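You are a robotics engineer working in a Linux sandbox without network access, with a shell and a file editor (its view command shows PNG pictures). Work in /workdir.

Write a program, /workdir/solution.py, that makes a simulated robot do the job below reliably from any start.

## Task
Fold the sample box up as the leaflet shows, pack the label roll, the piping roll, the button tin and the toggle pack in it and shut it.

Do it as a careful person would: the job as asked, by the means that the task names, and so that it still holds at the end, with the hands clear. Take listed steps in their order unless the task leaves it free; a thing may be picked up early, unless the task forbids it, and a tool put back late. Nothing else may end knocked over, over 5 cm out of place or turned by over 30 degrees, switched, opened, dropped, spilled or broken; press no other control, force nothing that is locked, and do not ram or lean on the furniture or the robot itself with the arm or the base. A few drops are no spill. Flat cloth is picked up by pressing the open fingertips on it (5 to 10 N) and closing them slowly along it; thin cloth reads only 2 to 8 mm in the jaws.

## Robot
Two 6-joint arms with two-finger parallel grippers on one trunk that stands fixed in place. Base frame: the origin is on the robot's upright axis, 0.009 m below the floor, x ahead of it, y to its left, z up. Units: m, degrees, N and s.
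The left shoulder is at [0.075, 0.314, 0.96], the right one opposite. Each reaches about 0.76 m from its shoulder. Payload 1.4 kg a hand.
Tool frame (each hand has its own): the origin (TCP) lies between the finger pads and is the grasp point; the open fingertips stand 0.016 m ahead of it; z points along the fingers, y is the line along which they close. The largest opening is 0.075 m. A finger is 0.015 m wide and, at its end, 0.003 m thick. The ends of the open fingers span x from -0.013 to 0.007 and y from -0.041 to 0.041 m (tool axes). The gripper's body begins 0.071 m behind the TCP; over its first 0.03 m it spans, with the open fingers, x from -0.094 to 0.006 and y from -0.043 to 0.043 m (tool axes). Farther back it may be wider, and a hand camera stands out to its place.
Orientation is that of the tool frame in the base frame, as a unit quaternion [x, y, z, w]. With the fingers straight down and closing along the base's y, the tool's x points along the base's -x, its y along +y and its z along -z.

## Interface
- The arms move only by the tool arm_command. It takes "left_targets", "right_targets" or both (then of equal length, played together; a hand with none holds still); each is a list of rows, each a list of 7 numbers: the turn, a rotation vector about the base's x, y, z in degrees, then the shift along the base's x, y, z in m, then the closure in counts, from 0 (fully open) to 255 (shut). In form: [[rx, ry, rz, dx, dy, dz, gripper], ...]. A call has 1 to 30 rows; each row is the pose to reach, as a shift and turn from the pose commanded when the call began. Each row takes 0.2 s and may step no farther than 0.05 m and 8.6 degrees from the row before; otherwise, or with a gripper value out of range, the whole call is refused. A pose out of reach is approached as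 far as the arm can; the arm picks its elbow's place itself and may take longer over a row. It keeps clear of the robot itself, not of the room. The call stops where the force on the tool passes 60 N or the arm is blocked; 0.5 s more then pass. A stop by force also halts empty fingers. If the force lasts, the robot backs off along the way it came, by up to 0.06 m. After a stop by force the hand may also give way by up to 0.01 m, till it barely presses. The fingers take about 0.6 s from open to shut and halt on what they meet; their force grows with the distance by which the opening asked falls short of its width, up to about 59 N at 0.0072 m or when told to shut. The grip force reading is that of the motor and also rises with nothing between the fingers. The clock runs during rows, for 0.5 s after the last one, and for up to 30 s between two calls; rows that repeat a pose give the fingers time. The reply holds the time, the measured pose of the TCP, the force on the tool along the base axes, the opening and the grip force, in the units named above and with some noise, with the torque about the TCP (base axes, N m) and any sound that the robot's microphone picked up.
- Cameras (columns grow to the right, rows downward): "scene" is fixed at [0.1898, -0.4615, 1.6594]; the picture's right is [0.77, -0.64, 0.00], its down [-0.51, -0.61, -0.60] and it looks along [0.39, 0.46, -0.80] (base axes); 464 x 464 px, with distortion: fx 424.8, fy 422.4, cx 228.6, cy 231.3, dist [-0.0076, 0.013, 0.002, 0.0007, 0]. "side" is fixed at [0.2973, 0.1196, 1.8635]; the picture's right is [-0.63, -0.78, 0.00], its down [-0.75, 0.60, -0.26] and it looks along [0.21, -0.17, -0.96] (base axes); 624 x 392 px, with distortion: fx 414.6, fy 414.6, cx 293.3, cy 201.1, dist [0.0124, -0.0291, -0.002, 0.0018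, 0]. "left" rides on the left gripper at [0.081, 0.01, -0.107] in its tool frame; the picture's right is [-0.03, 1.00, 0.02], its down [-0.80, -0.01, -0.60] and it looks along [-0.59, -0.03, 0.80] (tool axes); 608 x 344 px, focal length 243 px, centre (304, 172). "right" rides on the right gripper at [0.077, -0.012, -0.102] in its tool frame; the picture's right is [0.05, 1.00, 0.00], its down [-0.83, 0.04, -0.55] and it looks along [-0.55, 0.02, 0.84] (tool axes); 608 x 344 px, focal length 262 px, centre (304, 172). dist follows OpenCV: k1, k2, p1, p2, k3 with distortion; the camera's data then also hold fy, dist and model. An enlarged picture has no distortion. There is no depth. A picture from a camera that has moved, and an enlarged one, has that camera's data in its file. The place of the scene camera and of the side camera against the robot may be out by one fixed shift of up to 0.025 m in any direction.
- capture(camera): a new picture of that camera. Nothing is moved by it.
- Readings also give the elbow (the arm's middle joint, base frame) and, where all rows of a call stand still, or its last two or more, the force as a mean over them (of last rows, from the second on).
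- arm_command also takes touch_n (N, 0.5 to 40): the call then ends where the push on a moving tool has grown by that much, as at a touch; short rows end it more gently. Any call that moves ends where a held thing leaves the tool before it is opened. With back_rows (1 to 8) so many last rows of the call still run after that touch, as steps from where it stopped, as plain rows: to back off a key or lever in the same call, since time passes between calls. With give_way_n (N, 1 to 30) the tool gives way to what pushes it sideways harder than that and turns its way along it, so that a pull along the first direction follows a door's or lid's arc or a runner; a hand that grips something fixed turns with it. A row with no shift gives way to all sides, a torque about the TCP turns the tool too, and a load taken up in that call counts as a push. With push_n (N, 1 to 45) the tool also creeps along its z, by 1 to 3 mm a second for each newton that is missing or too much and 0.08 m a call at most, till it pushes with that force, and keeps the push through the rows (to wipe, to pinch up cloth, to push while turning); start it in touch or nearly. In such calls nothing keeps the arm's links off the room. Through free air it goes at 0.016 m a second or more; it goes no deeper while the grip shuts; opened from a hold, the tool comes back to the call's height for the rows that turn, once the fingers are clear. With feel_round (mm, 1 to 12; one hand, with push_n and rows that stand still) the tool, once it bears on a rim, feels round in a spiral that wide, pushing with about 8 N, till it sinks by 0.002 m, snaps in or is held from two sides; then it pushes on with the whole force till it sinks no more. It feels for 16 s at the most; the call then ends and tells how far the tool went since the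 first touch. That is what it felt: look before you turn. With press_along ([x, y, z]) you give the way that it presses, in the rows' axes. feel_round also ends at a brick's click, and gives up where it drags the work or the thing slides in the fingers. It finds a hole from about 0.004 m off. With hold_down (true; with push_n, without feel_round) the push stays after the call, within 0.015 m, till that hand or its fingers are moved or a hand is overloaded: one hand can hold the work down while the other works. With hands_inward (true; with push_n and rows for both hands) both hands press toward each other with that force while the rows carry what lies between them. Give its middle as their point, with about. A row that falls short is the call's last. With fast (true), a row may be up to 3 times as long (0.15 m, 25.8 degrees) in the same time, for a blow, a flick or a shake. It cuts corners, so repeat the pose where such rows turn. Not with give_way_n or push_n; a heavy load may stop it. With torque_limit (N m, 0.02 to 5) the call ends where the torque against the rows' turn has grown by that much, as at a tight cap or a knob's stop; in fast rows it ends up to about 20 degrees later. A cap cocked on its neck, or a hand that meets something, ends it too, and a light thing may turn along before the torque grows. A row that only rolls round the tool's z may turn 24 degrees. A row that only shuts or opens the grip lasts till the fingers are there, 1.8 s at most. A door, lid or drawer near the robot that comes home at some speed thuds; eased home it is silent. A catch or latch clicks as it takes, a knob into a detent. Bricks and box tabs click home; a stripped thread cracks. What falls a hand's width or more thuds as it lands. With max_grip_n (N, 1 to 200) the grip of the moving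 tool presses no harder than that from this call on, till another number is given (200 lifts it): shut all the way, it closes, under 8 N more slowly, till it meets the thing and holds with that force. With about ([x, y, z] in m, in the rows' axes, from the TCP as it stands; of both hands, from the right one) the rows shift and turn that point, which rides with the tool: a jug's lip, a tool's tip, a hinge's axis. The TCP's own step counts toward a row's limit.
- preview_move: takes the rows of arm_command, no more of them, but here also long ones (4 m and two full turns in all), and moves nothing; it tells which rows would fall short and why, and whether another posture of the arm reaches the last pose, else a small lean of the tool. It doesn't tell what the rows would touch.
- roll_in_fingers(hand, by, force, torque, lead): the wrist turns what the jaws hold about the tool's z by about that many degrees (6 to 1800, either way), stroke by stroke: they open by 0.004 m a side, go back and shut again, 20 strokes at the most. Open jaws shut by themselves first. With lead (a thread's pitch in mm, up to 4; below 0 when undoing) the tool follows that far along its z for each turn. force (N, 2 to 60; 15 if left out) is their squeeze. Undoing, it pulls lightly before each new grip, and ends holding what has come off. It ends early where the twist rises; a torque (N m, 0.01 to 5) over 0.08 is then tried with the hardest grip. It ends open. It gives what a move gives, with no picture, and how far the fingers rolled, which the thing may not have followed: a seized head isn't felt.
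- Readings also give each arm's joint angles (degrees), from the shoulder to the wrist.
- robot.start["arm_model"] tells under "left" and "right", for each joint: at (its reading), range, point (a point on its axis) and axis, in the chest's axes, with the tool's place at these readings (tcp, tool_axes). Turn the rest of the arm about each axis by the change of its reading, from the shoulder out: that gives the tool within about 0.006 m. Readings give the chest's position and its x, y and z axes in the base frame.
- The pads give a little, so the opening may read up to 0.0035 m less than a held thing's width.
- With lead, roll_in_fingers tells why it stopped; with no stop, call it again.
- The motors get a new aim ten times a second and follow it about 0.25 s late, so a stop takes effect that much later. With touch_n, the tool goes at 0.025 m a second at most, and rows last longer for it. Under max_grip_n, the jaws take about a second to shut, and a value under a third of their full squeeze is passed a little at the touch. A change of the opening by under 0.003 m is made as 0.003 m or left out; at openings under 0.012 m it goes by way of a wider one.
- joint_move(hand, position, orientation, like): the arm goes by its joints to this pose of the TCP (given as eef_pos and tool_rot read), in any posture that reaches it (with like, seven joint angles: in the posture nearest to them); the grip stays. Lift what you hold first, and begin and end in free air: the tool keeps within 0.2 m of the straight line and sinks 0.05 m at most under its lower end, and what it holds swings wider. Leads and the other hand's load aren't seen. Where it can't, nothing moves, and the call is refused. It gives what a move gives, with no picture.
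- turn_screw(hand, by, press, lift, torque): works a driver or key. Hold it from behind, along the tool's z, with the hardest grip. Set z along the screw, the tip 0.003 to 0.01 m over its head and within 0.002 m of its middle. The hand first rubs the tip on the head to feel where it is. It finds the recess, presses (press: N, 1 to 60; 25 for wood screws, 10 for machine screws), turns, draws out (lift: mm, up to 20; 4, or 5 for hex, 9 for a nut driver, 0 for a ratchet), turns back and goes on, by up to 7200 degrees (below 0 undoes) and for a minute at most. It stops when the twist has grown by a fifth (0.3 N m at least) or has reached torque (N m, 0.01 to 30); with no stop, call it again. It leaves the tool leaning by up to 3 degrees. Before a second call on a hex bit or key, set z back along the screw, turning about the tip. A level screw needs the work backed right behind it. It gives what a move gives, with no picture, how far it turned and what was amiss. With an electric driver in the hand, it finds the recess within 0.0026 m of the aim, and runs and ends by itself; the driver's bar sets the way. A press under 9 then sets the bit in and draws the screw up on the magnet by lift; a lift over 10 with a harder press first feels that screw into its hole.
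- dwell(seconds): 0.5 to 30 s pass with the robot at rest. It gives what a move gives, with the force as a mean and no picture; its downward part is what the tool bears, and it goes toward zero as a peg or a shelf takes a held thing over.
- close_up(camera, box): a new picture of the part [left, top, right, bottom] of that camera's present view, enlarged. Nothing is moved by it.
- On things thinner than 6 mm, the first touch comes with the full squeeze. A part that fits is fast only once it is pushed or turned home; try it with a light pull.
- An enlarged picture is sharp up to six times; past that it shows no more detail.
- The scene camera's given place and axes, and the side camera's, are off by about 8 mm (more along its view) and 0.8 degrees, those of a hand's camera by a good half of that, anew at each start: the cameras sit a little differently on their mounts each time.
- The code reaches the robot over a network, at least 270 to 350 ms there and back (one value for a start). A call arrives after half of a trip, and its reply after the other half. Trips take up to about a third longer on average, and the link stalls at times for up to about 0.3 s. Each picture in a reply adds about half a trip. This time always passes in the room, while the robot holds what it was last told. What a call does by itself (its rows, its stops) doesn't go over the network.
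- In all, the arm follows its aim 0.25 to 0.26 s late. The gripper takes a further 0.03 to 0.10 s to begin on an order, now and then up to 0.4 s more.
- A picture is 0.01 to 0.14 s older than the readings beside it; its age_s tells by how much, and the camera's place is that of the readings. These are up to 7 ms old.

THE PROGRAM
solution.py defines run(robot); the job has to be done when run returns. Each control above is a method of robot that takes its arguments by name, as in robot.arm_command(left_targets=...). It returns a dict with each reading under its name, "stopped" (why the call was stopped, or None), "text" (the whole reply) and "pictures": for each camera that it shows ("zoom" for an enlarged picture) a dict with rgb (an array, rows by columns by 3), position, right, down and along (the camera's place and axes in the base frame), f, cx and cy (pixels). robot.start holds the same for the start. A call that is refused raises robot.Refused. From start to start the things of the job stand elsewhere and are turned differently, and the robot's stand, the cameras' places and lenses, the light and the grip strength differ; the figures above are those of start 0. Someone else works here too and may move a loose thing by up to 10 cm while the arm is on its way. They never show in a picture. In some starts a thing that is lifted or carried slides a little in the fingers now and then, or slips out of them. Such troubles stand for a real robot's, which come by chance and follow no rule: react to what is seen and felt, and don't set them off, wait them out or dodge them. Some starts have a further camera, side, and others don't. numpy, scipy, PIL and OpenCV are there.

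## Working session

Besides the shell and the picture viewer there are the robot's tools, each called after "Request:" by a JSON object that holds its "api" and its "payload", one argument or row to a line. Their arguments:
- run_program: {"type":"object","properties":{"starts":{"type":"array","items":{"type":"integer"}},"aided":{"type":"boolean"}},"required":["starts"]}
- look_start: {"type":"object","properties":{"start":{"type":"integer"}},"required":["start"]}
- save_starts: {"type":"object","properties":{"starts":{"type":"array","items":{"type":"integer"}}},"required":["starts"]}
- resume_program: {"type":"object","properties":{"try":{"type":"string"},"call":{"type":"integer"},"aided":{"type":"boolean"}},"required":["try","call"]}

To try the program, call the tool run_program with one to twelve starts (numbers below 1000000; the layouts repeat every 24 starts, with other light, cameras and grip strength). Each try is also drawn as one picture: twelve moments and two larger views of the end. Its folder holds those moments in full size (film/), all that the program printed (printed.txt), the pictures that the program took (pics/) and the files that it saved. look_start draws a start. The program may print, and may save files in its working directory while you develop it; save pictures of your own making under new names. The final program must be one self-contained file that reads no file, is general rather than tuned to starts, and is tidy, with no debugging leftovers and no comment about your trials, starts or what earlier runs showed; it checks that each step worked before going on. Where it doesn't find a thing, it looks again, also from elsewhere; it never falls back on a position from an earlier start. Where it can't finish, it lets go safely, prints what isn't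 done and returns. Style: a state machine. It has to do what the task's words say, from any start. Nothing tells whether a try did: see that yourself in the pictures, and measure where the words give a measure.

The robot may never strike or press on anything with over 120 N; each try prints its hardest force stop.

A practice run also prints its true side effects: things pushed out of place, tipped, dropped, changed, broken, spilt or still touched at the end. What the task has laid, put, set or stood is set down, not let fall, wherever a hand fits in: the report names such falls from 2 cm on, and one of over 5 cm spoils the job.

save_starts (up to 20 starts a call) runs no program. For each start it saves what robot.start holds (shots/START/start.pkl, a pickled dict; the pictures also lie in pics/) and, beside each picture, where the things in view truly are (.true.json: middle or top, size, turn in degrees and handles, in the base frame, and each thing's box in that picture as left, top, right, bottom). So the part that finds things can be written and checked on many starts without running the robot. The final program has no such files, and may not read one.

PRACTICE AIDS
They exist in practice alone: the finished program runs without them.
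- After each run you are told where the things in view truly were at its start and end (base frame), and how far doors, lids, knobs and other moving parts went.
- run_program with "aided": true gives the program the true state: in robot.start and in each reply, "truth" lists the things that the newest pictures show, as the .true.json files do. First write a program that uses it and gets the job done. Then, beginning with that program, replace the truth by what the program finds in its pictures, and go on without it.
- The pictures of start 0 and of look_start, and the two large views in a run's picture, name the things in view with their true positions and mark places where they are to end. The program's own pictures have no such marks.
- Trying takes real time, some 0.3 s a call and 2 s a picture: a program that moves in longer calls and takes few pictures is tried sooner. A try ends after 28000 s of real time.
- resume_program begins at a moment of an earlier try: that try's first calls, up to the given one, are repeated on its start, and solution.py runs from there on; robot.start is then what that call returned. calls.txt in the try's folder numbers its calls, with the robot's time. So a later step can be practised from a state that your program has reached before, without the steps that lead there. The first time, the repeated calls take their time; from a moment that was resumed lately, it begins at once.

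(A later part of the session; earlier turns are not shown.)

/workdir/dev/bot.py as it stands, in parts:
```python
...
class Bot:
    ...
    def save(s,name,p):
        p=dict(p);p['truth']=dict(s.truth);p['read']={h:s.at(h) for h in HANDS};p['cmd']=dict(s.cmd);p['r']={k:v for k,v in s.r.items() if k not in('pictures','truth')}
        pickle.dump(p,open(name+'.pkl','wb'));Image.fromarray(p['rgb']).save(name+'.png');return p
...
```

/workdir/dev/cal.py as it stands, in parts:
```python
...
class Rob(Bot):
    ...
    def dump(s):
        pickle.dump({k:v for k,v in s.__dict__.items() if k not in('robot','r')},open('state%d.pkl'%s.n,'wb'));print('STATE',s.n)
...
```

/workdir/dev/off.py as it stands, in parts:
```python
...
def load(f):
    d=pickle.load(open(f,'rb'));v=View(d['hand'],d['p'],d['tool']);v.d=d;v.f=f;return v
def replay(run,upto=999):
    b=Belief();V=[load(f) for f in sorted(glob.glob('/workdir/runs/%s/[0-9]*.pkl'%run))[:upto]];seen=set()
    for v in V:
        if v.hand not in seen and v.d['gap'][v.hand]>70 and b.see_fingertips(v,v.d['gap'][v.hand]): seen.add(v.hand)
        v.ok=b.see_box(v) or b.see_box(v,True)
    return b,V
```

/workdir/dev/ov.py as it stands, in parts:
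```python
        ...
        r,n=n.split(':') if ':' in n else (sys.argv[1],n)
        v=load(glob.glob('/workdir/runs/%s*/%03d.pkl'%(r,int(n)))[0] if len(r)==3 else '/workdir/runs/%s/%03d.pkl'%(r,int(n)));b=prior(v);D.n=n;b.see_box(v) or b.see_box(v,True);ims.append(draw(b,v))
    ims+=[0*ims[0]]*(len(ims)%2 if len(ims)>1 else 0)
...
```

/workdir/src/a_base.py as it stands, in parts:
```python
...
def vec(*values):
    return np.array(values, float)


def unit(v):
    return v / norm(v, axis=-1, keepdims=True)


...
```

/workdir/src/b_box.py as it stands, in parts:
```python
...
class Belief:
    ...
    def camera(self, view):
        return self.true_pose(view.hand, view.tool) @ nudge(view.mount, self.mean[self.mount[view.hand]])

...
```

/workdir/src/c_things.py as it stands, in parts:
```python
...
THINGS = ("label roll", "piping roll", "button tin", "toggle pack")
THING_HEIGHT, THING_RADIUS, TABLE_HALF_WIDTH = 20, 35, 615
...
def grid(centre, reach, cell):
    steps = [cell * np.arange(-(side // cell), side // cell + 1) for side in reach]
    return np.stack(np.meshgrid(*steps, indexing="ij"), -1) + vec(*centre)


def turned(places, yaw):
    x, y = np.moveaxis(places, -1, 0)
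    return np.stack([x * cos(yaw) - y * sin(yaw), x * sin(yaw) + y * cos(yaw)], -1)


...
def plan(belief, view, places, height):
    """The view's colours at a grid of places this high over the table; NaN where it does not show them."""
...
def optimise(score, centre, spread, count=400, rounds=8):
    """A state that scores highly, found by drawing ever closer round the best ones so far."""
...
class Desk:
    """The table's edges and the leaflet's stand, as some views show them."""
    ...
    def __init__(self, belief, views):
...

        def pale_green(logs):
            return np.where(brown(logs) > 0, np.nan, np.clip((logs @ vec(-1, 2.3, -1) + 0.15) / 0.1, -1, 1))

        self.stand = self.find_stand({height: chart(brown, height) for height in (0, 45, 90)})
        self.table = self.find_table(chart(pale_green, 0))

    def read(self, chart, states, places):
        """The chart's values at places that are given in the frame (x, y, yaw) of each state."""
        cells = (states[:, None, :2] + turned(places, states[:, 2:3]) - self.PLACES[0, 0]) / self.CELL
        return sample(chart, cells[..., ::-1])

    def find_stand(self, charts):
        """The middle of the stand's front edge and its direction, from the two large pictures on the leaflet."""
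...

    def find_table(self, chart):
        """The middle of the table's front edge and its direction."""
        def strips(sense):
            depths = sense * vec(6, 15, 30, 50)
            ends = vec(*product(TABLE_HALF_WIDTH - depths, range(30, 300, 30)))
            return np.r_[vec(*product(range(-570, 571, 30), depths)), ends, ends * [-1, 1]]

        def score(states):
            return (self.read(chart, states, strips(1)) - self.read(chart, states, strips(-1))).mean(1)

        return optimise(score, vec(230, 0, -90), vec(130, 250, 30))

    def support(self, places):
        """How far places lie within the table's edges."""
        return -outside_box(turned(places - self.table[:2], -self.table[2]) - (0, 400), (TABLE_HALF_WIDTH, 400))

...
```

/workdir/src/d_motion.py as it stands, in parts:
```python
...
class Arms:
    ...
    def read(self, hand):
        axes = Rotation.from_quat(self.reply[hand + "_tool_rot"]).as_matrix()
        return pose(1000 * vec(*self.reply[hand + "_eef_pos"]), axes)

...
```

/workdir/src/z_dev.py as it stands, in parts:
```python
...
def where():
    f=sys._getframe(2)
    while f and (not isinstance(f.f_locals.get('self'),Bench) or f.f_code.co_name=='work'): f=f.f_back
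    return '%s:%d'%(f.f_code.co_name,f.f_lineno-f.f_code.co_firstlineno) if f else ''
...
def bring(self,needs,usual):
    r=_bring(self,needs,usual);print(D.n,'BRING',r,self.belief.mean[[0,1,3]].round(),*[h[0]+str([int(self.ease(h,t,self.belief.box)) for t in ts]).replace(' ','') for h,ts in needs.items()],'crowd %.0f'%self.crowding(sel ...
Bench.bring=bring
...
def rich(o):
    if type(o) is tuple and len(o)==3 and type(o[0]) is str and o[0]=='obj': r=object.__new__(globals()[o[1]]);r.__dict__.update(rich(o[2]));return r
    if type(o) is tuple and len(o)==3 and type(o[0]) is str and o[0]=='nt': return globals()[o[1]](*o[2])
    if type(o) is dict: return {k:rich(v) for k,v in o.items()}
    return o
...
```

```bash
cd /workdir && cat src/d_motion.py; cat build sm rg; cat dev/off.py | head -60
```

```text
# ------------------------------------------------------------------------------------------ moving

Way = namedtuple("Way", "tool gap push point")
Way.__doc__ = "A true pose of the tool, its opening (None: as it is) and the force that a point of it exerts."
FLEX = vec(0.1, 0.135, 0.11, 0, 0, 0)  # how much each link bends unseen, as a part of what its joint gives
MOST_LEAD = 14  # by which a joint's command may lie beyond the joint


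def way(place, axes, gap=None, push=ZERO, point=TIP):
    """The way point that puts a point of the tool at a place."""
    return Way(pose(place - axes @ point, axes), gap, push, point)


def framed(frame, target):
    return target._replace(tool=frame @ target.tool, push=frame[:3, :3] @ target.push)


def shifted(target, shift):
    return target._replace(tool=pose(shift) @ target.tool, push=ZERO)


def raised(target, height):
    return shifted(target, height * Z)


def giving(hand, joints, target):
    """How far each joint gives under the way point's force."""
    angles = np.degrees(levers(hand, joints, target.point) @ target.push / JOINT_STIFFNESS)
    return angles / max(1, abs(angles).max() / MOST_LEAD)


class Arms:
    """Moves the soft arms along true poses, allowing for joint friction and for the forces wanted."""

    def __init__(self, robot, belief):
        self.robot, self.belief = robot, belief
        self.reply = robot.start
        self.command = {hand: self.read(hand) for hand in SIDE}
        self.aim = {hand: Way(self.read(hand), WIDE, ZERO, TIP) for hand in SIDE}
        self.heard, self.stopped_at = "", {}

    def call(self, control, **arguments):
        reply = getattr(self.robot, control)(**arguments)
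        self.heard += "".join(line for line in reply["text"].splitlines() if "heard" in line)
        if "left_eef_pos" in reply:
            self.reply = reply
        return reply

    def read(self, hand):
        axes = Rotation.from_quat(self.reply[hand + "_tool_rot"]).as_matrix()
        return pose(1000 * vec(*self.reply[hand + "_eef_pos"]), axes)

    def gap(self, hand):
        return 1000 * self.reply[hand + "_finger_gap"]

    def unbent(self, hand):
        """What the hand would read where it is, if its load did not bend the links."""
        joints = joints_for(hand, self.read(hand))
        return chain(hand, joints - FLEX * giving(hand, joints, self.aim[hand]))[0]

    def here(self, hand, push=ZERO):
        """The way point at which the hand is now."""
        return Way(self.belief.true_pose(hand, self.unbent(hand)), None, push, self.aim[hand].point)

    def view(self, hand):
        return View(hand, self.call("capture", camera=hand)["pictures"][hand], self.read(hand))

    def wait(self, seconds):
        self.call("dwell", seconds=seconds)

    def jaws(self, hand, gap, force=200):
        """Opens or shuts the jaws on the spot and gives the opening that they come to."""
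        self.aim[hand] = self.aim[hand]._replace(gap=gap)
        self.play([{hand: (self.command[hand], gap)}], max_grip_n=force)
        return self.gap(hand)

    def go(self, paths, step=25, turn=5, rest=1, **options):
        """Takes each hand through its way points; two hands keep time with each other."""
        aims = {hand: [self.aim[hand]] for hand in paths}
        for targets in zip(*paths.values()):
            legs = {}
            for hand, target in zip(paths, targets):
                start = aims[hand][-1]
                tool = self.belief.reading_for(hand, target.tool)
                legs[hand] = start, target._replace(tool=tool, gap=start.gap if target.gap is None else target.gap)
            count = max(max(strides(start.tool, end.tool, step, turn), int(norm(end.push - start.push) / 2.5))
                        for start, end in legs.values())
            for (hand, (start, end)), part in product(legs.items(), np.arange(1, count + 1) / count):
                aims[hand].append(Way(blend(start.tool, end.tool, part), start.gap + part * (end.gap - start.gap),
                                      start.push + part * (end.push - start.push), end.point))
        commands = [self.commands_for(hand, path[1:]) for hand, path in aims.items()]
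        rows = [dict(zip(aims, row)) for row in zip(*commands)]
        self.aim.update({hand: path[-1] for hand, path in aims.items()})
        self.play(rows + rows[-1:] * rest, **options)

    def follow(self, paths, limit):
        """Goes through way points against a load, of up to limit, that it learns from how the hands lag."""
        for targets in zip(*paths.values()):
            pushed = {}
            for hand, target in zip(paths, targets):
                aim, read = self.aim[hand], self.unbent(hand)
                arms = levers(hand, joints_for(hand, read), aim.point)
                give = 1000 * arms.T @ (arms / JOINT_STIFFNESS[:, None])
                push = aim.push + 0.7 * np.linalg.solve(give, apply(aim.tool, aim.point) - apply(read, aim.point))
                pushed[hand] = [target._replace(push=push * limit / max(limit, norm(push)))]
            self.go(pushed, step=6)

    def commands_for(self, hand, aims):
        """The commands under which the joints come to these aims against their friction and the load."""
        commands, last, sense = [], joints_for(hand, self.read(hand)), np.zeros(6)
        least = min(0, slack(hand, self.aim[hand].tool), slack(hand, self.read(hand))) - 2
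        for aim in aims:
            if slack(hand, aim.tool) < least:
                raise Trouble(f"the {hand} hand cannot reach its work")
            joints = joints_for(hand, aim.tool)
            load = giving(hand, joints, aim)
            joints += FLEX * load
            moved = abs(joints - last) > 0.1
            sense[moved], last[moved] = np.sign(joints - last)[moved], joints[moved]
            friction = vec(0.3, 0.3, 0.62, 0.5, 0.55, 0.5)
            friction += abs(weight_torques(hand, joints)) * vec(0, 0.11, 0, 0.4, 0, 0)
            lead = sense * friction + load - vec(0, 0.17, 0.13, 0, 0, 0)
            commands.append((chain(hand, np.clip(joints + lead, *JOINT_RANGE))[0], aim.gap))
        return commands

    def play(self, rows, **options):
        """Sends rows of commanded poses and openings, and takes them up again after a stop."""
        stops = 0
        pressing = {hand: (self.command[hand], aim.gap) for hand, aim in self.aim.items() if aim.push.any()}
        while rows:
            rows = self.divided(rows, *((15, 3) if stops else (49, 7.5)))
            targets = {hand + "_targets": [self.row(hand, *row[hand]) for row in rows[:30]] for hand in rows[0]}
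            reply = self.call("arm_command", **targets, **options)
            if "out of reach" in reply["text"]:
                for hand in rows[0]:
                    self.settle(hand)
                raise Trouble("an arm could not follow its path")
            if not reply["stopped"]:
                self.command.update({hand: tool for hand, (tool, _) in rows[:30][-1].items()})
                rows = rows[30:]
                continue
            stops += 1
            self.stopped_at = {hand: self.read(hand) for hand in SIDE}
            self.command.update(self.stopped_at)
            if stops > 3:
                self.aim.update({hand: Way(self.read(hand), self.aim[hand].gap, ZERO, TIP) for hand in SIDE})
                raise Trouble("an arm is blocked")
            done = next((int(word) for word in reply["stopped"].split() if word.isdigit()), 1)
            rows = [{**pressing, **row} for row in rows[min(done, len(rows)) - 1:]]

    def divided(self, rows, step, turn):
        result, last = [], dict(self.command)
        for row in rows:
            count = max(strides(last[hand], tool, step, turn) for hand, (tool, _) in row.items())
            result += [{hand: (blend(last[hand], tool, part), gap) for hand, (tool, gap) in row.items()}
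                       for part in np.arange(1, count + 1) / count]
            last = {hand: tool for hand, (tool, _) in row.items()}
        return result

    def row(self, hand, tool, gap):
        change = change_between(self.command[hand], tool)
        return np.r_[change[3:], change[:3] / 1000, 255 * np.clip(1 - gap / WIDE, 0, 1)].tolist()

    def settle(self, hand):
        """Makes the pose that the hand reads its commanded one."""
        tool = self.command[hand] = self.read(hand)
        self.aim[hand] = Way(tool, self.aim[hand].gap, ZERO, TIP)
        try:
            self.call("joint_move", hand=hand, position=(tool[:3, 3] / 1000).tolist(),
                      orientation=Rotation.from_matrix(tool[:3, :3]).as_quat().tolist())
        except self.robot.Refused:
            pass

    def travel(self, hand, target, height=75):
        """Goes to a way point with the fingertips at least this high over the table on the way."""
        start = self.here(hand)
        ends = [raised(end, max(0, self.belief.table + height - apply(end.tool, TIP)[2])) for end in (start, target)]
        lowest = min(end.tool[2, 3] for end in ends)
        tools = [chain(hand, joints)[0] for joints in np.linspace(*[joints_for(hand, end.tool) for end in ends], 7)]
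        swing = [raised(target._replace(tool=tool), max(0, lowest - tool[2, 3])) for tool in tools[1:]]
        self.go({hand: [start, ends[0], *swing, target]}, step=40, turn=7)

    def park(self, hand, height=90):
        spot = way(vec(270, 370 * SIDE[hand], self.belief.table + 185), attitude(0, -5))
        if norm(self.here(hand).tool[:3, 3] - spot.tool[:3, 3]) > 25:
            self.travel(hand, spot, height)


#!/bin/sh
# ./build final | ./build "dict-args e.g. resume='054_start2/state26',ticks=3,until='x',fails=0,state='y'"
cd /workdir; cat src/[a-f]_*.py > solution.py; [ "$1" = final ] || { cat src/z_dev.py src/z_exp.py; echo "CFG=dict($1)"; } >> solution.py; python3 -m py_compile solution.py
#!/usr/bin/env python3
# ./sm NNN : one short summary per start of that run
import sys,glob,re
for f in sorted(glob.glob('/workdir/runs/%s*/log.txt'%sys.argv[1]),key=lambda f:int(re.search(r'start(\d+)',f)[1])):
    out=[];last=None;st=None;L=open(f).read().split('\n')
    for l in L:
        w=l.split()
        if not w: continue
        if w[0]=='==' and w[1]!=st: st=w[1];out.append('|%s@%s'%(st.replace('fold_',''),w[2]))
        elif 'STROKE' in l:
            k=w[2][0]+':'+''.join(x[0] for x in w[3:-3])+w[-2]
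            out.append(w[-1] if k==last else k+' '+w[-1]);last=k
        elif w[0]=='TROUBLE': out.append('!(%s)'%l[8:60].replace('the ',''))
        elif 'MISS' in l: out.append('miss'+w[0])
        elif 'Error' in l: out.append(l[:80])
        elif 'blocked' in l or 'force on' in l or 'leant' in l or 'left the' in l or 'thud' in l: out.append('stop'+w[0])
    print(f.split('/')[3],*out,[l for l in L if l.startswith('==')][-1].split()[-1])
#!/bin/sh
# ./rg run start from to
N=3000 ./lg runs/$1_start$2 all | awk -v a=$3 -v b=$4 '($1+0>=a && $1+0<=b)' | sed 's/ moved / m/;s/ err / e/' | cut -c1-${W:-140} | head -${M:-60}; echo
import sys,glob;sys.path[:0]=['/workdir']
from solution import *
D.log=open('/dev/null','w')
def load(f):
    d=pickle.load(open(f,'rb'));v=View(d['hand'],d['p'],d['tool']);v.d=d;v.f=f;return v
def replay(run,upto=999):
    b=Belief();V=[load(f) for f in sorted(glob.glob('/workdir/runs/%s/[0-9]*.pkl'%run))[:upto]];seen=set()
    for v in V:
        if v.hand not in seen and v.d['gap'][v.hand]>70 and b.see_fingertips(v,v.d['gap'][v.hand]): seen.add(v.hand)
        v.ok=b.see_box(v) or b.see_box(v,True)
    return b,V
```

```bash
cd /workdir && sed -n '/^class View/,/^class Belief/p' src/b_box.py | head -70; ls /tmp/s*.pkl; cat dev/mkdry.py; ls runs | tail -30 | tr '\n' ' '; nproc; free -g | head -2
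```

```text
class View:
    """A picture of a hand camera, with the pose that the arm read when it was taken."""

    def __init__(self, hand, picture, tool):
        self.hand, self.tool = hand, tool
        self.rgb = picture["rgb"].astype(np.float32)
        self.focal, self.centre = picture["f"], vec(picture["cx"], picture["cy"]) - 0.5
        self.size = vec(*self.rgb.shape[1::-1])
        left, _, right = np.linalg.svd(np.c_[picture["right"], picture["down"], picture["along"]])
        self.mount = inv(tool) @ pose(1000 * vec(*picture["position"]), left @ right)
        smooth = cv2.GaussianBlur(self.rgb, (0, 0), 0.8) + 4
        like_table = np.log(cv2.blur(smooth, (9, 9))) @ vec(-1, 2.4, -1)
        white = np.median(smooth[like_table >= np.percentile(like_table, 82)], axis=0)
        self.colour = smooth / white
        self.warmth = (self.rgb / white) @ vec(1, -0.5, -0.5)
        self.card = (np.log(self.colour) @ vec(2, -1, -1) > 0.28) & (self.colour[..., 0] > 0.25)
        self.dark = ~self.card & (self.colour[..., 1] < 0.5)

    def pixels(self, points):
        """The pixels of points that are given in the camera's frame."""
        return self.centre + self.focal * points[..., :2] / np.maximum(points[..., 2:], 10)

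    def shows(self, pixels, border=2):
        return ((pixels >= border) & (pixels <= self.size - 1 - border)).all(-1)


def sample(image, pixels, order=1):
    return map_coordinates(image, [pixels[..., 1], pixels[..., 0]], order=order, mode="nearest")


def silhouette(view, poses, shrink=1):
    """The mask that the panels, posed in the camera's frame, cover in the picture."""
    mask = np.zeros(view.card[::shrink, ::shrink].shape, np.uint8)
    for frame, panel in zip(poses, PANELS.values()):
        corners = view.pixels(apply(frame, panel.outline)) / shrink
        cv2.fillPoly(mask, [np.round(8 * corners).astype(np.int32)], 1, shift=3)
    return mask > 0


def edge_points(poses, chosen, places=EDGE_PLACE):
    frames = poses[EDGE_PANEL[chosen]]
    return np.einsum("nij,nj->ni", frames[:, :3, :3], places[chosen]) + frames[:, :3, 3]


def match_outline(view, poses, reach):
    """Seeks the card's edge within reach pixels across the outline that the model should show.

    Gives the edge samples that were matched, their normals, the pixels found and how many were sought.
    """
    every = np.arange(len(EDGE_PANEL))
    points = edge_points(poses, every)
    along, out, face = (edge_points(poses, every, EDGE_PLACE + step) - points
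                        for step in (EDGE_ALONG, EDGE_OUT, EDGE_FACE))
    pixels = view.pixels(points)
    normals = unit(view.pixels(points + along) - pixels + 1e-9)[:, ::-1] * [1, -1]
    normals *= np.sign(((view.pixels(points + out + face) - pixels) * normals).sum(1))[:, None]
    covered = silhouette(view, poses)
    free = ~(sample(covered, pixels + 2 * normals, 0) | sample(covered, pixels + 6 * normals, 0))
    grazed = (points * out).sum(1) * (points * face).sum(1) < 0
    hidden = sample(view.dark, pixels + 4 * normals, 0) | sample(view.dark, pixels - 4 * normals, 0)
    chosen = every[grazed & free & ~hidden & view.shows(pixels, 5) & (points[:, 2] > 30)]
    pixels, normals = pixels[chosen], normals[chosen]

    offsets = np.arange(-reach - 2, reach + 2.1, 0.5)
    lines = pixels[:, None] + offsets[:, None] * normals[:, None]
    fall = -2 * gaussian_filter1d(sample(view.warmth, lines), 2, axis=1, order=1)
    beyond = lines + 4 * normals[:, None]
    usable = view.shows(lines) & (abs(offsets) <= reach) & ~sample(view.dark | view.card, beyond, 0)
    best = np.clip(np.argmax(fall * usable * np.exp(-0.5 * (offsets / reach) ** 2), 1), 1, len(offsets) - 2)
    rows = np.arange(len(best))
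/tmp/s0.pkl
/tmp/s1.pkl
/tmp/s10.pkl
/tmp/s11.pkl
/tmp/s2.pkl
/tmp/s3.pkl
/tmp/s4.pkl
/tmp/s5.pkl
/tmp/s6.pkl
/tmp/s7.pkl
/tmp/s8.pkl
/tmp/s9.pkl
import sys;sys.path[:0]=['/workdir/dev']
from off import *
j0,*_=pickle.load(open('/workdir/runs/054_start4/state51','rb'))
for n in range(12):
    b,V=pickle.load(open('/tmp/s%d.pkl'%n,'rb'));j=rich(j0);j.belief=b;j.desk=Desk(b,V);places=grid((430,0),(330,600),3)
    allowed=np.minimum(j.desk.support(places),j.desk.clearance(places))>10
    j.things={t:sight(b,V,t,places,allowed) for t in THINGS};j.packed=[];j.taken_at={}
    pickle.dump((plain(j),'clear_table'),open('/workdir/runs/000_dry/s%d'%n,'wb'))
066_start4 067_start4 068_start4 069_start4 070_start4 071_start4 072_start4 073_start4 074_start4 075_start4 076_start4 077_start4 078_start4 079_start4 080_start4 081_start4 082_start4 083_start4 084_start0 084_start1 084_start2 084_start5 085_start0 085_start11 085_start2 085_start3 085_start5 085_start7 086_start5 087_start0 2
               total        used        free      shared  buff/cache   available
Mem:               3           0           3           0           0           3
```

```bash
cd /workdir && sed -i "s/for h,ts in needs.items()\]/for h,ts in needs.items() if h in SIDE],'all %.0f'%self.ease_of(needs)/" src/z_dev.py && ./build "" && cat > /tmp/t1.py <<'E'
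import sys;sys.path[:0]=['/workdir/dev']
from off import *
b,V=pickle.load(open('/tmp/s0.pkl','rb'))
ims=[v.rgb.astype(np.uint8) for v in V]
rows=[np.hstack(ims[i:i+3]) for i in range(0,len(ims)-2,3)]
Image.fromarray(np.vstack(rows)).resize((1368,258*len(rows))).save('/tmp/a.png');print(len(V))
E
python3 /tmp/t1.py
```

```text
12
```

View /tmp/a.png

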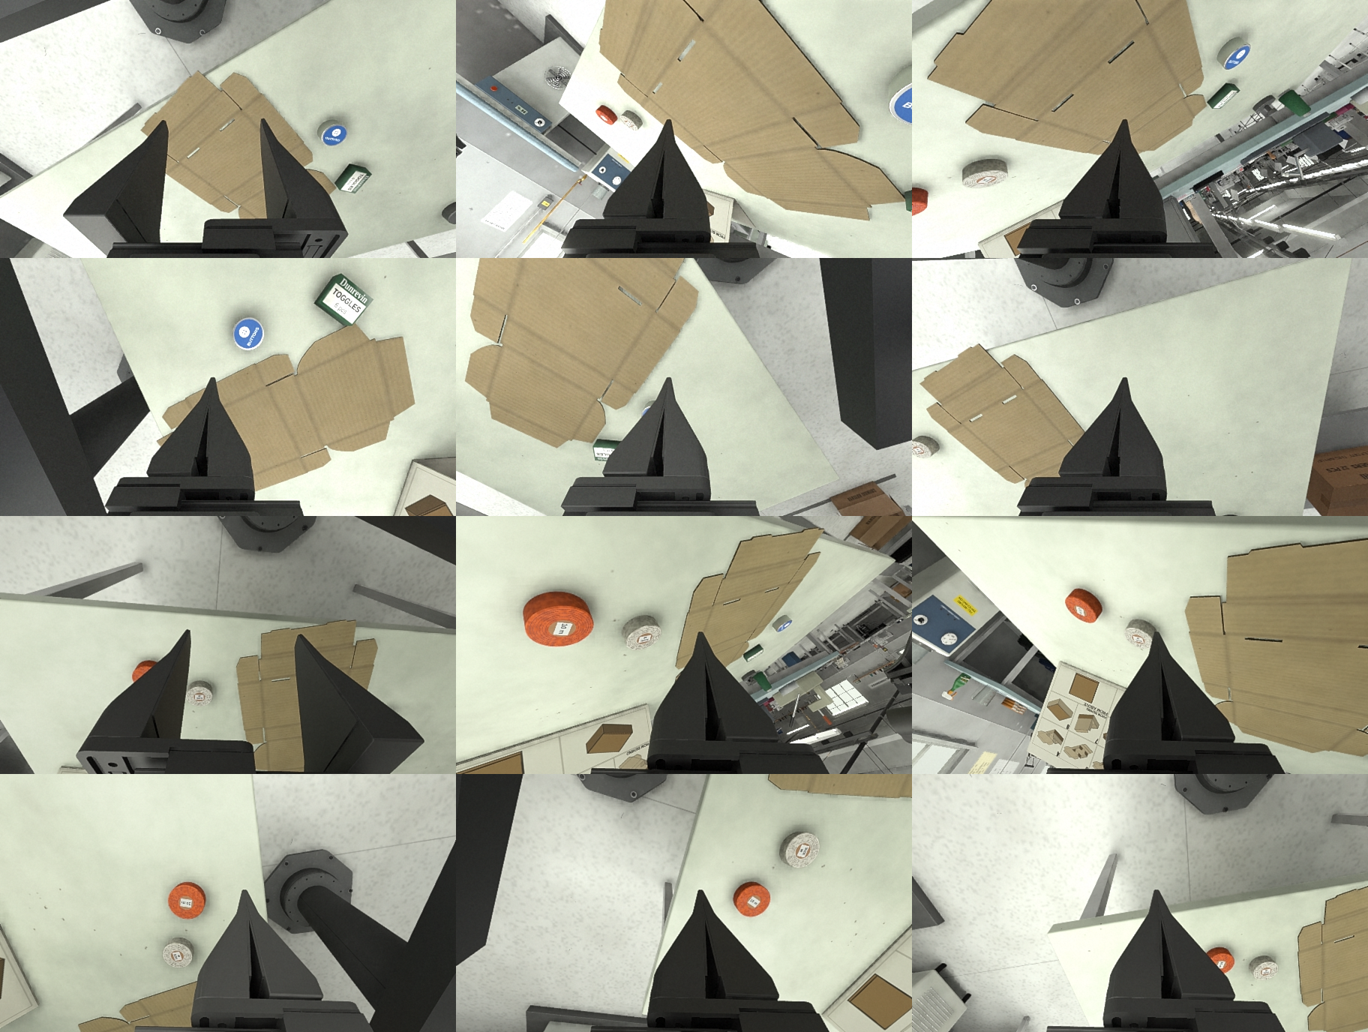

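```bash
cd /workdir && cat > /tmp/t2.py <<'E'
import sys;sys.path[:0]=['/workdir/dev']
from off import *
P=Desk.PLACES
def chart(b,V,feature):
    total=seen=0
    for view in V:
        values=feature(np.log(plan(b,view,P,0)))
        rays=np.insert(P,2,b.table,-1)-b.camera(view)[:3,3]
        weight=np.isfinite(values)*unit(rays)[...,2]**4
        total,seen=total+weight*np.nan_to_num(values),seen+weight
    return cv2.blur(total/(seen+1e-3),(3,3))
brown=lambda logs:np.clip(logs@vec(2,-1,-1)/0.25-1,-1,1)
def pg(off,sc,k): return lambda logs:np.where(brown(logs)>0,np.nan,np.clip((logs@vec(-1,k,-1)+off)/sc,-1,1))
d=object.__new__(Desk);tiles=[]
for n in range(12):
    b,V=pickle.load(open('/tmp/s%d.pkl'%n,'rb'));out=[]
    for f in (pg(.15,.1,2.3),pg(.08,.05,2.3),pg(.07,.04,2.1)):
        c=chart(b,V,f);out.append(d.find_table(c).round())
    print(n,*out);tiles.append(((c[::-1,::-1]+1)*127).astype(np.uint8))
Image.fromarray(np.vstack([np.hstack(tiles[i:i+4]) for i in (0,4,8)])).save('/tmp/a.png')
E
python3 /tmp/t2.py
```

```text
0 [144.  90. -88.] [297.  75. -76.] [156. 100. -90.]
1 [212. -77. -95.] [214. -77. -95.] [212. -77. -94.]
2 [171. -45. -99.] [177. -45. -98.] [167. -43. -99.]
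3 [175. -66. -85.] [180. -65. -85.] [170. -69. -84.]
4 [221. -26. -79.] [223. -27. -79.] [221. -28. -79.]
5 [224. -63. -88.] [225. -63. -88.] [223. -63. -88.]
6 [262. -54. -99.] [ 265.  -56. -100.] [262. -54. -99.]
7 [171.  87. -84.] [174.  84. -84.] [170.  84. -84.]
8 [ 139. -138.  -92.] [ 265. -110.  -96.] [ 261. -111.  -95.]
9 [192. -29. -83.] [196. -32. -83.] [188. -33. -83.]
10 [206. -12. -83.] [208. -12. -83.] [206. -12. -83.]
11 [228.  -5. -97.] [229.  -6. -97.] [227.  -6. -97.]
```

View /tmp/a.png

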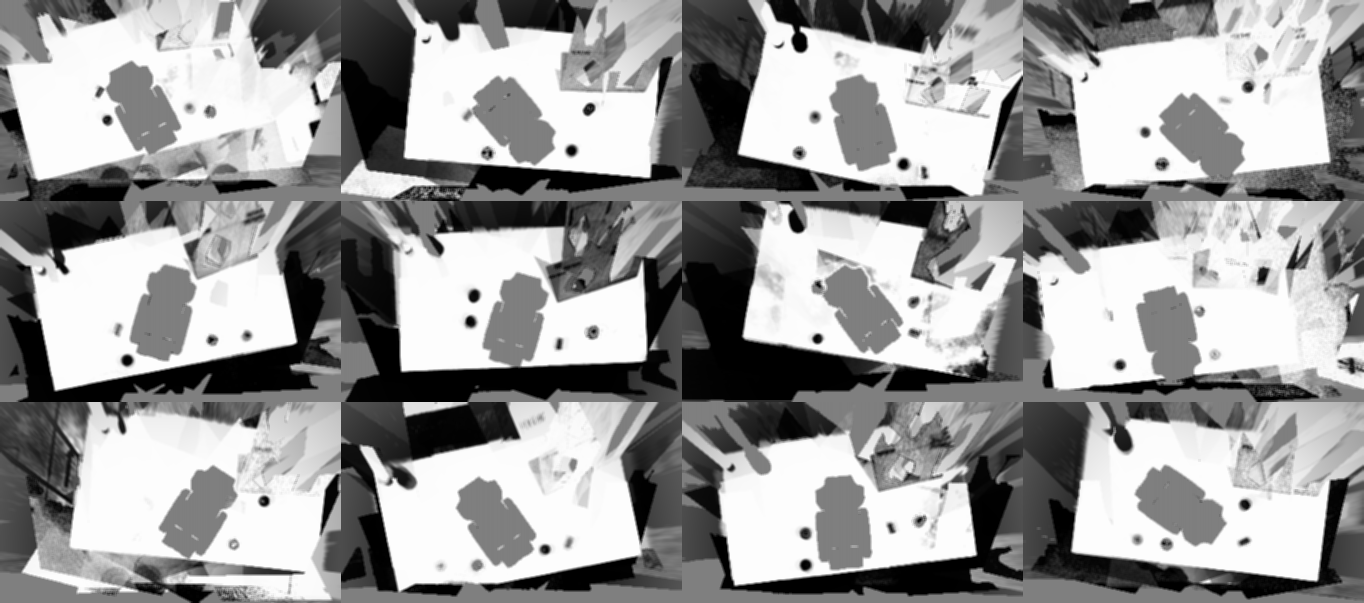

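```bash
cd /workdir && cat > /tmp/t3.py <<'E'
exec(open('/tmp/t2.py').read().split('d=object')[0])
d=object.__new__(Desk);tiles=[]
def edgy(logs): return np.where(brown(logs)>0,np.nan,np.minimum(norm(np.concatenate(np.gradient(logs,axis=(0,1)),-1),axis=-1)/0.06,1))
def strips(depths):
    ends = vec(*product(TABLE_HALF_WIDTH - depths, range(30, 300, 30)))
    return np.r_[vec(*product(range(-570, 571, 30), depths)), ends, ends * [-1, 1]]
def fit(c,e,a,k):
    dd=vec(8,18,30,50)
    def score(s): return a*(d.read(c,s,strips(dd))-d.read(c,s,strips(-dd))).mean(1)+k*(d.read(e,s,strips(vec(0))).mean(1)-d.read(e,s,strips(dd+8)).mean(1))
    r=optimise(score,vec(230,0,-90),vec(130,250,30))
    S=vec(230,0,-90)+vec(130,250,30)*np.random.uniform(-1,1,(4000,3));far=abs(turned(S[:,:2]-r[:2],-r[2])[:,1])>45
    return '%s %.2f/%.2f'%(r.round(),score(r[None])[0],score(S[far]).max())
data=[pickle.load(open('/tmp/s%d.pkl'%n,'rb')) for n in []]
for n in list(range(12))+['084_start0','085_start0','087_start0']:
    b,V=pickle.load(open('/tmp/s%d.pkl'%n,'rb')) if type(n) is int else replay(n,12)
    if len(V)<12: continue
    c=chart(b,V,pg(.08,.05,2.3));e=chart(b,V,edgy)
    print(n,fit(c,e,1,0),fit(c,e,0,1),fit(c,e,1,2));tiles.append(((e[::-1,::-1])*255).astype(np.uint8))
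Image.fromarray(np.vstack([np.hstack(tiles[i:i+4]) for i in (0,4,8)])).save('/tmp/a.png')
E
python3 /tmp/t3.py
```

```text
0 [297.  75. -76.] 1.13/0.62 [297.  74. -76.] 0.58/0.16 [296.  74. -76.] 2.29/0.85
1 [213. -77. -95.] 1.55/0.79 [213. -76. -95.] 0.50/0.15 [213. -76. -95.] 2.56/1.06
2 [176. -44. -98.] 1.26/0.79 [ 170.  -41. -100.] 0.28/0.25 [176. -46. -98.] 1.79/1.02
3 [179. -65. -85.] 1.34/0.76 [178. -65. -85.] 0.43/0.23 [178. -65. -85.] 2.18/1.11
4 [223. -27. -79.] 1.79/0.78 [223. -27. -79.] 0.56/0.24 [223. -27. -79.] 2.90/1.19
5 [225. -64. -88.] 1.78/0.75 [224. -63. -88.] 0.62/0.18 [225. -63. -88.] 3.02/1.05
6 [ 267.  -53. -100.] 1.48/0.64 [ 265.  -57. -100.] 0.56/0.21 [ 265.  -56. -100.] 2.60/0.89
7 [174.  84. -84.] 0.95/0.48 [172.  85. -83.] 0.33/0.13 [173.  85. -83.] 1.60/0.74
8 [ 265. -110.  -96.] 1.06/0.71 [ 264. -111.  -96.] 0.56/0.15 [ 264. -110.  -96.] 2.17/1.19
9 [195. -30. -83.] 1.36/0.90 [169. -49. -79.] 0.35/0.29 [194. -33. -83.] 1.98/1.37
10 [208. -11. -83.] 1.71/0.80 [208. -12. -83.] 0.57/0.17 [208. -12. -83.] 2.85/0.99
11 [229.  -7. -97.] 1.70/0.88 [229.  -6. -97.] 0.53/0.14 [229.  -6. -97.] 2.76/1.09
084_start0 [297.  75. -76.] 1.19/0.60 [297.  73. -76.] 0.56/0.16 [297.  74. -76.] 2.29/0.88
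085_start0 [297.  75. -76.] 1.17/0.60 [297.  74. -76.] 0.55/0.14 [297.  74. -76.] 2.27/0.90
```

```bash
cd /workdir && python3 - <<'E'
import re
p='src/c_things.py';s=open(p).read()
a=s.index("        def pale_green(logs):");b=s.index("    def read(self, chart")
s=s[:a]+'''        def pale_green(logs):
            return np.where(brown(logs) > 0, np.nan, np.clip((logs @ vec(-1, 2.3, -1) + 0.08) / 0.05, -1, 1))

        def changing(logs):
            slopes = np.concatenate(np.gradient(logs, axis=(0, 1)), -1)
            return np.where(brown(logs) > 0, np.nan, np.minimum(norm(slopes, axis=-1) / 0.06, 1))

        self.stand = self.find_stand({height: chart(brown, height) for height in (0, 45, 90)})
        self.table = self.find_table(chart(pale_green, 0), chart(changing, 0))

'''+s[b:]
a=s.index("    def find_table(self, chart):");b=s.index("    def support(self")
s=s[:a]+'''    def find_table(self, colour, change):
        """The middle of the table's front edge and its direction: the top is of one colour, which ends there."""
        def along_edges(chart, states, depths):
            ends = vec(*product(TABLE_HALF_WIDTH - depths, range(30, 300, 30)))
            places = np.r_[vec(*product(range(-570, 571, 30), depths)), ends, ends * [-1, 1]]
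            return self.read(chart, states, places).mean(1)

        def score(states):
            depths = vec(8, 18, 30, 50)
            return (along_edges(colour, states, depths) - along_edges(colour, states, -depths)
                    + 2 * along_edges(change, states, vec(0)) - 2 * along_edges(change, states, depths + 8))

        return optimise(score, vec(230, 0, -90), vec(130, 250, 30))

'''+s[b:]
open(p,'w').write(s)
E
./build ""; grep -h "SIGHT label" runs/08[345]*/log.txt | wc -l; grep "SIGHT label" runs/08[345]*/log.txt | sed 's/runs.//;s/.log.txt//;s/SIGHT label roll//' | cut -c1-70
```

```text
35
083_start4:596  0.61 [ 375. -377.] [-12.  -2.]
083_start4:603  0.16 [407.7 -45.4] [-6.3 -3.4]
084_start0:26  0.69 [ 504. -103.] [6. 8.]
084_start0:37  0.60 [ 506. -100.] [ 8. 11.]
084_start0:45  0.13 [ 509.8 -451.6] [  8.8 -43.6]
084_start1:26  0.66 [ 497. -381.] [-11.   1.]
084_start1:28  0.65 [ 500. -384.] [-8. -2.]
084_start1:35  0.32 [ 448.1 -372.8] [-6.9  4.2]
084_start2:26  0.81 [461. 190.] [-16.  12.]
084_start2:56  0.79 [461. 189.] [-16.  11.]
084_start2:63  0.40 [458.8 362. ] [-18.2  11. ]
084_start5:26  0.72 [565. 181.] [-19.   0.]
084_start5:47  0.73 [569. 187.] [-15.   6.]
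084_start5:54  0.45 [510.3 430. ] [-16.7   4. ]
085_start0:26  0.66 [ 504. -103.] [6. 8.]
085_start0:37  0.60 [506. -99.] [ 8. 12.]
085_start0:44  0.26 [ 419.4 -344. ] [  73.4 -164. ]
085_start11:26  0.78 [363. 279.] [ 5. -8.]
085_start11:47  0.68 [361. 279.] [ 3. -8.]
085_start11:54  0.31 [362.2 357.1] [ 5.2 -9.9]
085_start2:26  0.82 [461. 189.] [-16.  11.]
085_start2:56  0.78 [461. 189.] [-16.  11.]
085_start2:63  0.41 [458.8 361. ] [-17.2  10. ]
085_start3:26  0.46 [388. 242.] [-4. -3.]
085_start3:47  0.28 [389. 240.] [-3. -5.]
085_start3:49  0.31 [390. 242.] [-2. -3.]
085_start3:51  0.40 [391. 241.] [-1. -4.]
085_start3:53  0.29 [389. 240.] [-3. -5.]
085_start3:55  0.30 [389. 241.] [-3. -4.]
085_start5:26  0.72 [566. 182.] [-18.   1.]
085_start5:47  0.72 [569. 189.] [-15.   8.]
085_start5:54  0.45 [511.3 429. ] [-15.7   4. ]
085_start7:26  0.69 [ 284. -113.] [ 6. -1.]
085_start7:28  0.69 [ 283. -111.] [5. 1.]
085_start7:35  0.36 [ 299. -303.] [ 6. -2.]
```

```bash
cd /workdir && cat > /tmp/t4.py <<'E'
import sys,re;sys.path[:0]=['/workdir/dev']
from off import *
import os
cases=[]
for f in sorted(glob.glob('runs/08[345]*/log.txt')):
    run=f.split('/')[1]
    for l in open(f):
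        m=re.match(r'(\d+) SIGHT (\w+ \w+) ([\d.]+) \[\s*([-\d.]+)\s+([-\d.]+)',l)
        if m and int(m[1])>26:
            n=int(m[1]);sts=sorted(int(x[5:]) for x in os.listdir('runs/'+run) if x.startswith('state'))
            st=max(x for x in sts if x<n);j=rich(pickle.load(open('runs/%s/state%d'%(run,st),'rb'))[0])
            cases.append((run,n,m[2],float(m[3]),vec(float(m[4]),float(m[5])),j.belief))
pickle.dump(cases,open('/tmp/cases.pkl','wb'))
tiles=[]
for run,n,t,l,p,b in cases:
    if t!='label roll': continue
    v=load('runs/%s/%03d.pkl'%(run,n));c=np.nan_to_num(plan(b,v,grid(p,(60,60),0.75),20));im=np.clip(c*200,0,255).astype(np.uint8).copy()
    cv2.putText(im,'%s %d %.2f'%(run[9:],n,l),(2,12),0,.4,(255,0,0));tiles.append(im)
while len(tiles)%8: tiles.append(tiles[0]*0)
Image.fromarray(np.vstack([np.hstack(tiles[i:i+8]) for i in range(0,len(tiles),8)])).save('/tmp/a.png');print(len(cases))
E
python3 /tmp/t4.py
```

```text
82
```

View /tmp/a.png

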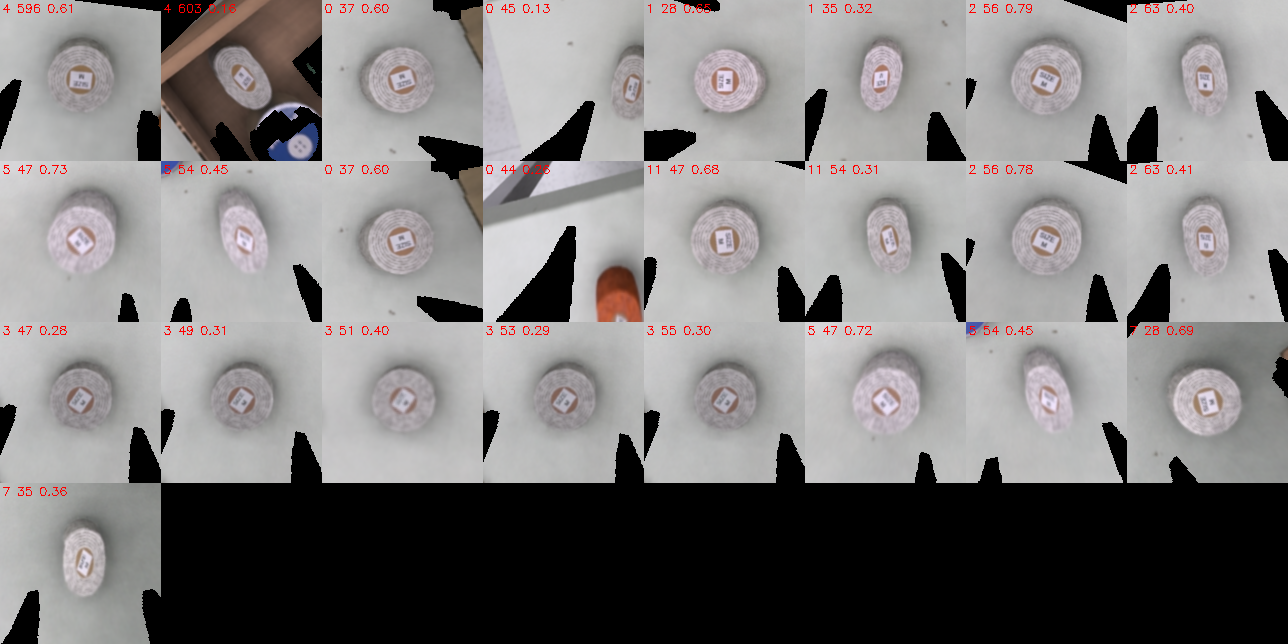

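```bash
cd /workdir && grep SIGHT runs/054_start4/log.txt | cut -c1-80; cat > /tmp/t5.py <<'E'
import sys,re;sys.path[:0]=['/workdir/dev']
from off import *
cases=pickle.load(open('/tmp/cases.pkl','rb'))
np.set_printoptions(precision=2)
for run,n,t,l,p,b in cases:
    if t!='label roll' or not(l>.55 or 'start3' in run): continue
    v=load('runs/%s/%03d.pkl'%(run,n));g=grid((0,0),(45,45),1);c=plan(b,v,g+p,20);r=norm(g,axis=-1)
    print(run[4:],n,*[np.nanmean(c[(r>=a)&(r<z)],0) for a,z in((0,6),(8,11),(14,23),(27,30),(33,37))])
import collections
for t in THINGS[1:]: print(t,[c[3] for c in cases if c[2]==t])
E
python3 /tmp/t5.py
```

```text
26 SIGHT label roll 0.66 [ 371. -374.] [-16.   1.]
26 SIGHT piping roll 0.88 [ 356. -208.] [-12.  -3.]
26 SIGHT button tin 0.86 [255. 215.] [-11.  -2.]
26 SIGHT toggle pack 0.79 [401. 256.] [-10.  -4.]
28 SIGHT piping roll 0.84 [ 354. -207.] [-14.  -2.]
37 SIGHT toggle pack 0.75 [402. 257.] [-9. -3.]
45 SIGHT button tin 0.79 [257. 214.] [-9. -3.]
start4 596 [0.83 0.8  0.87] [0.72 0.63 0.56] [0.79 0.76 0.77] [0.7  0.7  0.69] [0.79 0.79 0.79]
start0 37 [0.88 0.85 0.92] [0.79 0.67 0.62] [0.86 0.82 0.84] [0.73 0.72 0.72] [0.81 0.81 0.81]
start1 28 [1.01 0.94 1.04] [0.89 0.71 0.67] [0.96 0.89 0.94] [0.78 0.77 0.77] [0.85 0.85 0.84]
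start2 56 [0.88 0.85 0.93] [0.81 0.69 0.65] [0.88 0.85 0.87] [0.73 0.72 0.72] [0.79 0.79 0.79]
start5 47 [1.02 0.97 1.07] [0.91 0.78 0.78] [0.99 0.93 0.99] [0.82 0.81 0.81] [0.83 0.82 0.82]
start0 37 [0.89 0.86 0.92] [0.79 0.67 0.63] [0.86 0.82 0.84] [0.73 0.73 0.72] [0.81 0.81 0.81]
start11 47 [0.94 0.9  0.97] [0.81 0.69 0.63] [0.89 0.85 0.87] [0.75 0.75 0.74] [0.85 0.86 0.84]
start2 56 [0.89 0.86 0.94] [0.81 0.7  0.65] [0.88 0.85 0.87] [0.73 0.73 0.73] [0.79 0.79 0.79]
start3 47 [0.8  0.79 0.83] [0.7  0.62 0.61] [0.75 0.73 0.75] [0.74 0.74 0.74] [0.85 0.85 0.85]
start3 49 [0.81 0.79 0.84] [0.71 0.63 0.62] [0.76 0.74 0.75] [0.74 0.74 0.74] [0.85 0.85 0.85]
start3 51 [0.89 0.87 0.93] [0.79 0.71 0.71] [0.83 0.8  0.82] [0.77 0.76 0.76] [0.87 0.87 0.87]
start3 53 [0.81 0.79 0.84] [0.71 0.63 0.62] [0.76 0.74 0.75] [0.75 0.75 0.74] [0.85 0.85 0.85]
start3 55 [0.81 0.79 0.84] [0.71 0.63 0.62] [0.76 0.74 0.75] [0.74 0.74 0.74] [0.85 0.85 0.85]
start5 47 [1.03 0.98 1.08] [0.9  0.78 0.78] [0.98 0.92 0.98] [0.82 0.81 0.81] [0.83 0.83 0.83]
start7 28 [0.98 0.95 1.01] [0.85 0.75 0.69] [0.94 0.9  0.93] [0.63 0.63 0.63] [0.68 0.69 0.68]
piping roll [0.6, 0.56, 0.92, 0.67, 0.86, 0.65, 0.92, 0.68, 0.91, 0.67, 0.92, 0.72, 0.93, 0.69, 0.76, 0.57]
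button tin [0.74, 0.76, 0.79, 0.8, 0.8, 0.8, 0.74, 0.76, 0.76, 0.78, 0.79, 0.8, 0.79, 0.81, 0.81, 0.8, 0.68, 0.69]
toggle pack [0.71, 0.47, 0.47, 0.47, 0.42, 0.72, 0.77, 0.67, 0.72, 0.7, 0.72, 0.77, 0.76, 0.63, 0.76, 0.72, 0.71, 0.71, 0.71, 0.64, 0.33, 0.77, 0.76]
```

```bash
cd /workdir && ls runs/085_start2/film | head -20; cat > /tmp/t6.py <<'E'
import sys,re,os;sys.path[:0]=['/workdir/dev']
from off import *
cases=pickle.load(open('/tmp/cases.pkl','rb'));tiles=[]
def tile(b,v,p,txt):
    c=np.nan_to_num(plan(b,v,grid(p,(60,60),0.75),20));im=np.clip(c*200,0,255).astype(np.uint8).copy();cv2.putText(im,txt,(2,12),0,.4,(255,0,0));tiles.append(im)
for run,n,t,l,p,b in cases:
    if t=='toggle pack' and l<.65 or t=='piping roll' and '083' in run: tile(b,load('runs/%s/%03d.pkl'%(run,n)),p,'%s %d %.2f'%(run,n,l))
for run,n,t,l,p,b in cases:
    if t=='label roll' and run in('085_start2','085_start5','085_start11','085_start7') and l<.5:
        best=[]
        for f in sorted(glob.glob('runs/%s/[0-9]*.pkl'%run))[::-1]:
            k=int(f[-7:-4])
            if k<n+30: break
            v=load(f);c=plan(b,v,grid(p,(30,30),5),20)
            if np.isfinite(c).all(): tile(b,v,p,'%s %d'%(run,k));best.append(k)
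            if len(best)>1: break
while len(tiles)%8: tiles.append(tiles[0]*0)
Image.fromarray(np.vstack([np.hstack(tiles[i:i+8]) for i in range(0,len(tiles),8)])).save('/tmp/a.png')
E
python3 /tmp/t6.py
```

```text
00_0s.png
01_29s.png
02_55s.png
03_97s.png
04_134s.png
05_175s.png
06_229s.png
07_293s.png
08_373s.png
09_471s.png
10_594s.png
11_701s.png
```

View /tmp/a.png

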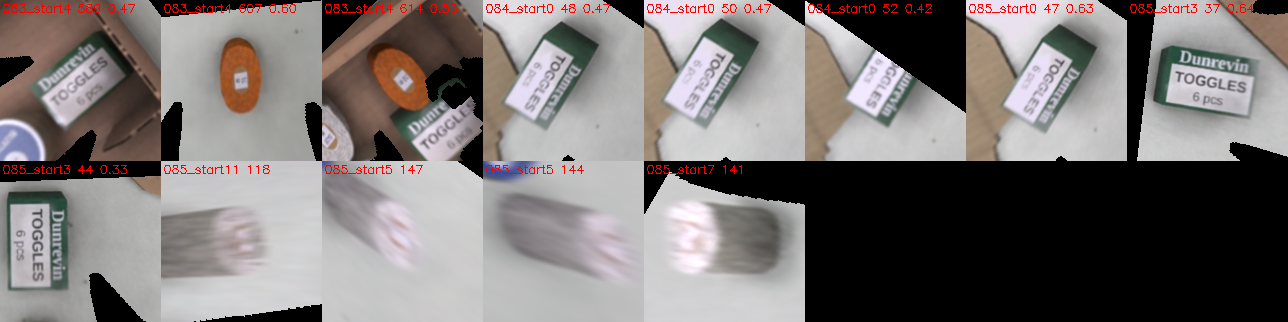

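```bash
cd /workdir && python3 - <<'E'
import pickle
for f in ('083_start4/607','083_start4/596','083_start4/603','085_start2/056','085_start2/063'):
    d=pickle.load(open('runs/%s.pkl'%f,'rb'))
    for t in ('piping roll','label roll'):
        if ('607' in f)==(t[0]=='p'): print(f,{k:v for k,v in d['truth'][t].items() if k not in('box',)})
d=pickle.load(open('runs/085_start2/063.pkl','rb'));print(d['truth']['toggle pack'],d['truth']['button tin'])
E
./rg 085 2 55 64; ls runs/083_start4 | grep -v '^[0-9]' | tr '\n' ' '; grep -il "squash\|dent\|crush" runs/*/*.txt | head
```

```text
083_start4/607 {'name': 'piping roll', 'centre': [0.451, -0.298, 0.741], 'corners': [[0.474, -0.287, 0.731], [0.425, -0.291, 0.731], [0.428, -0.31, 0.741], [0.477, -0.306, 0.731]], 'top_z': 0.751}
083_start4/596 {'name': 'label roll', 'centre': [0.387, -0.375, 0.741], 'corners': [[0.413, -0.367, 0.741], [0.363, -0.362, 0.741], [0.361, -0.383, 0.741], [0.411, -0.387, 0.741]], 'top_z': 0.751}
083_start4/603 {'name': 'label roll', 'centre': [0.414, -0.042, 0.744], 'corners': [[0.439, -0.03, 0.734], [0.425, -0.019, 0.734], [0.39, -0.054, 0.734], [0.405, -0.066, 0.744]], 'top_z': 0.755}
085_start2/056 {'name': 'label roll', 'centre': [0.477, 0.178, 0.75], 'corners': [[0.505, 0.177, 0.75], [0.458, 0.199, 0.75], [0.448, 0.18, 0.75], [0.496, 0.157, 0.75]], 'top_z': 0.76}
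085_start2/063 {'name': 'label roll', 'centre': [0.476, 0.351, 0.75], 'corners': [[0.501, 0.341, 0.74], [0.503, 0.361, 0.75], [0.451, 0.36, 0.76], [0.45, 0.34, 0.75]], 'top_z': 0.76}
{'name': 'toggle pack', 'centre': [0.308, -0.363, 0.749], 'size': [0.058, 0.039, 0.019], 'yaw': -14.0, 'tilt': 0, 'foot_top_z': [0.74, 0.758]} {'name': 'button tin', 'centre': [0.293, -0.461, 0.749], 'size': [0.054, 0.054, 0.019], 'yaw': -32.0, 'tilt': 0, 'foot_top_z': [0.74, 0.759]}
56 SIGHT label roll 0.78 [461. 189.] [-16. 11.]
60 put:13 l[-386 187 -1] g21/4 F[0 0 -2]
61 put:15 l[-392 187 -2] g62/0 F[0 0 -2]
63 SIGHT label roll 0.41 [458.8 361. ] [-17.2 10. ]
63 STROKE right right side 1 8 -0

calls.txt film film.png log.txt pics printed.txt solution.py state580 state591 state605 state616 state624 state660 
```

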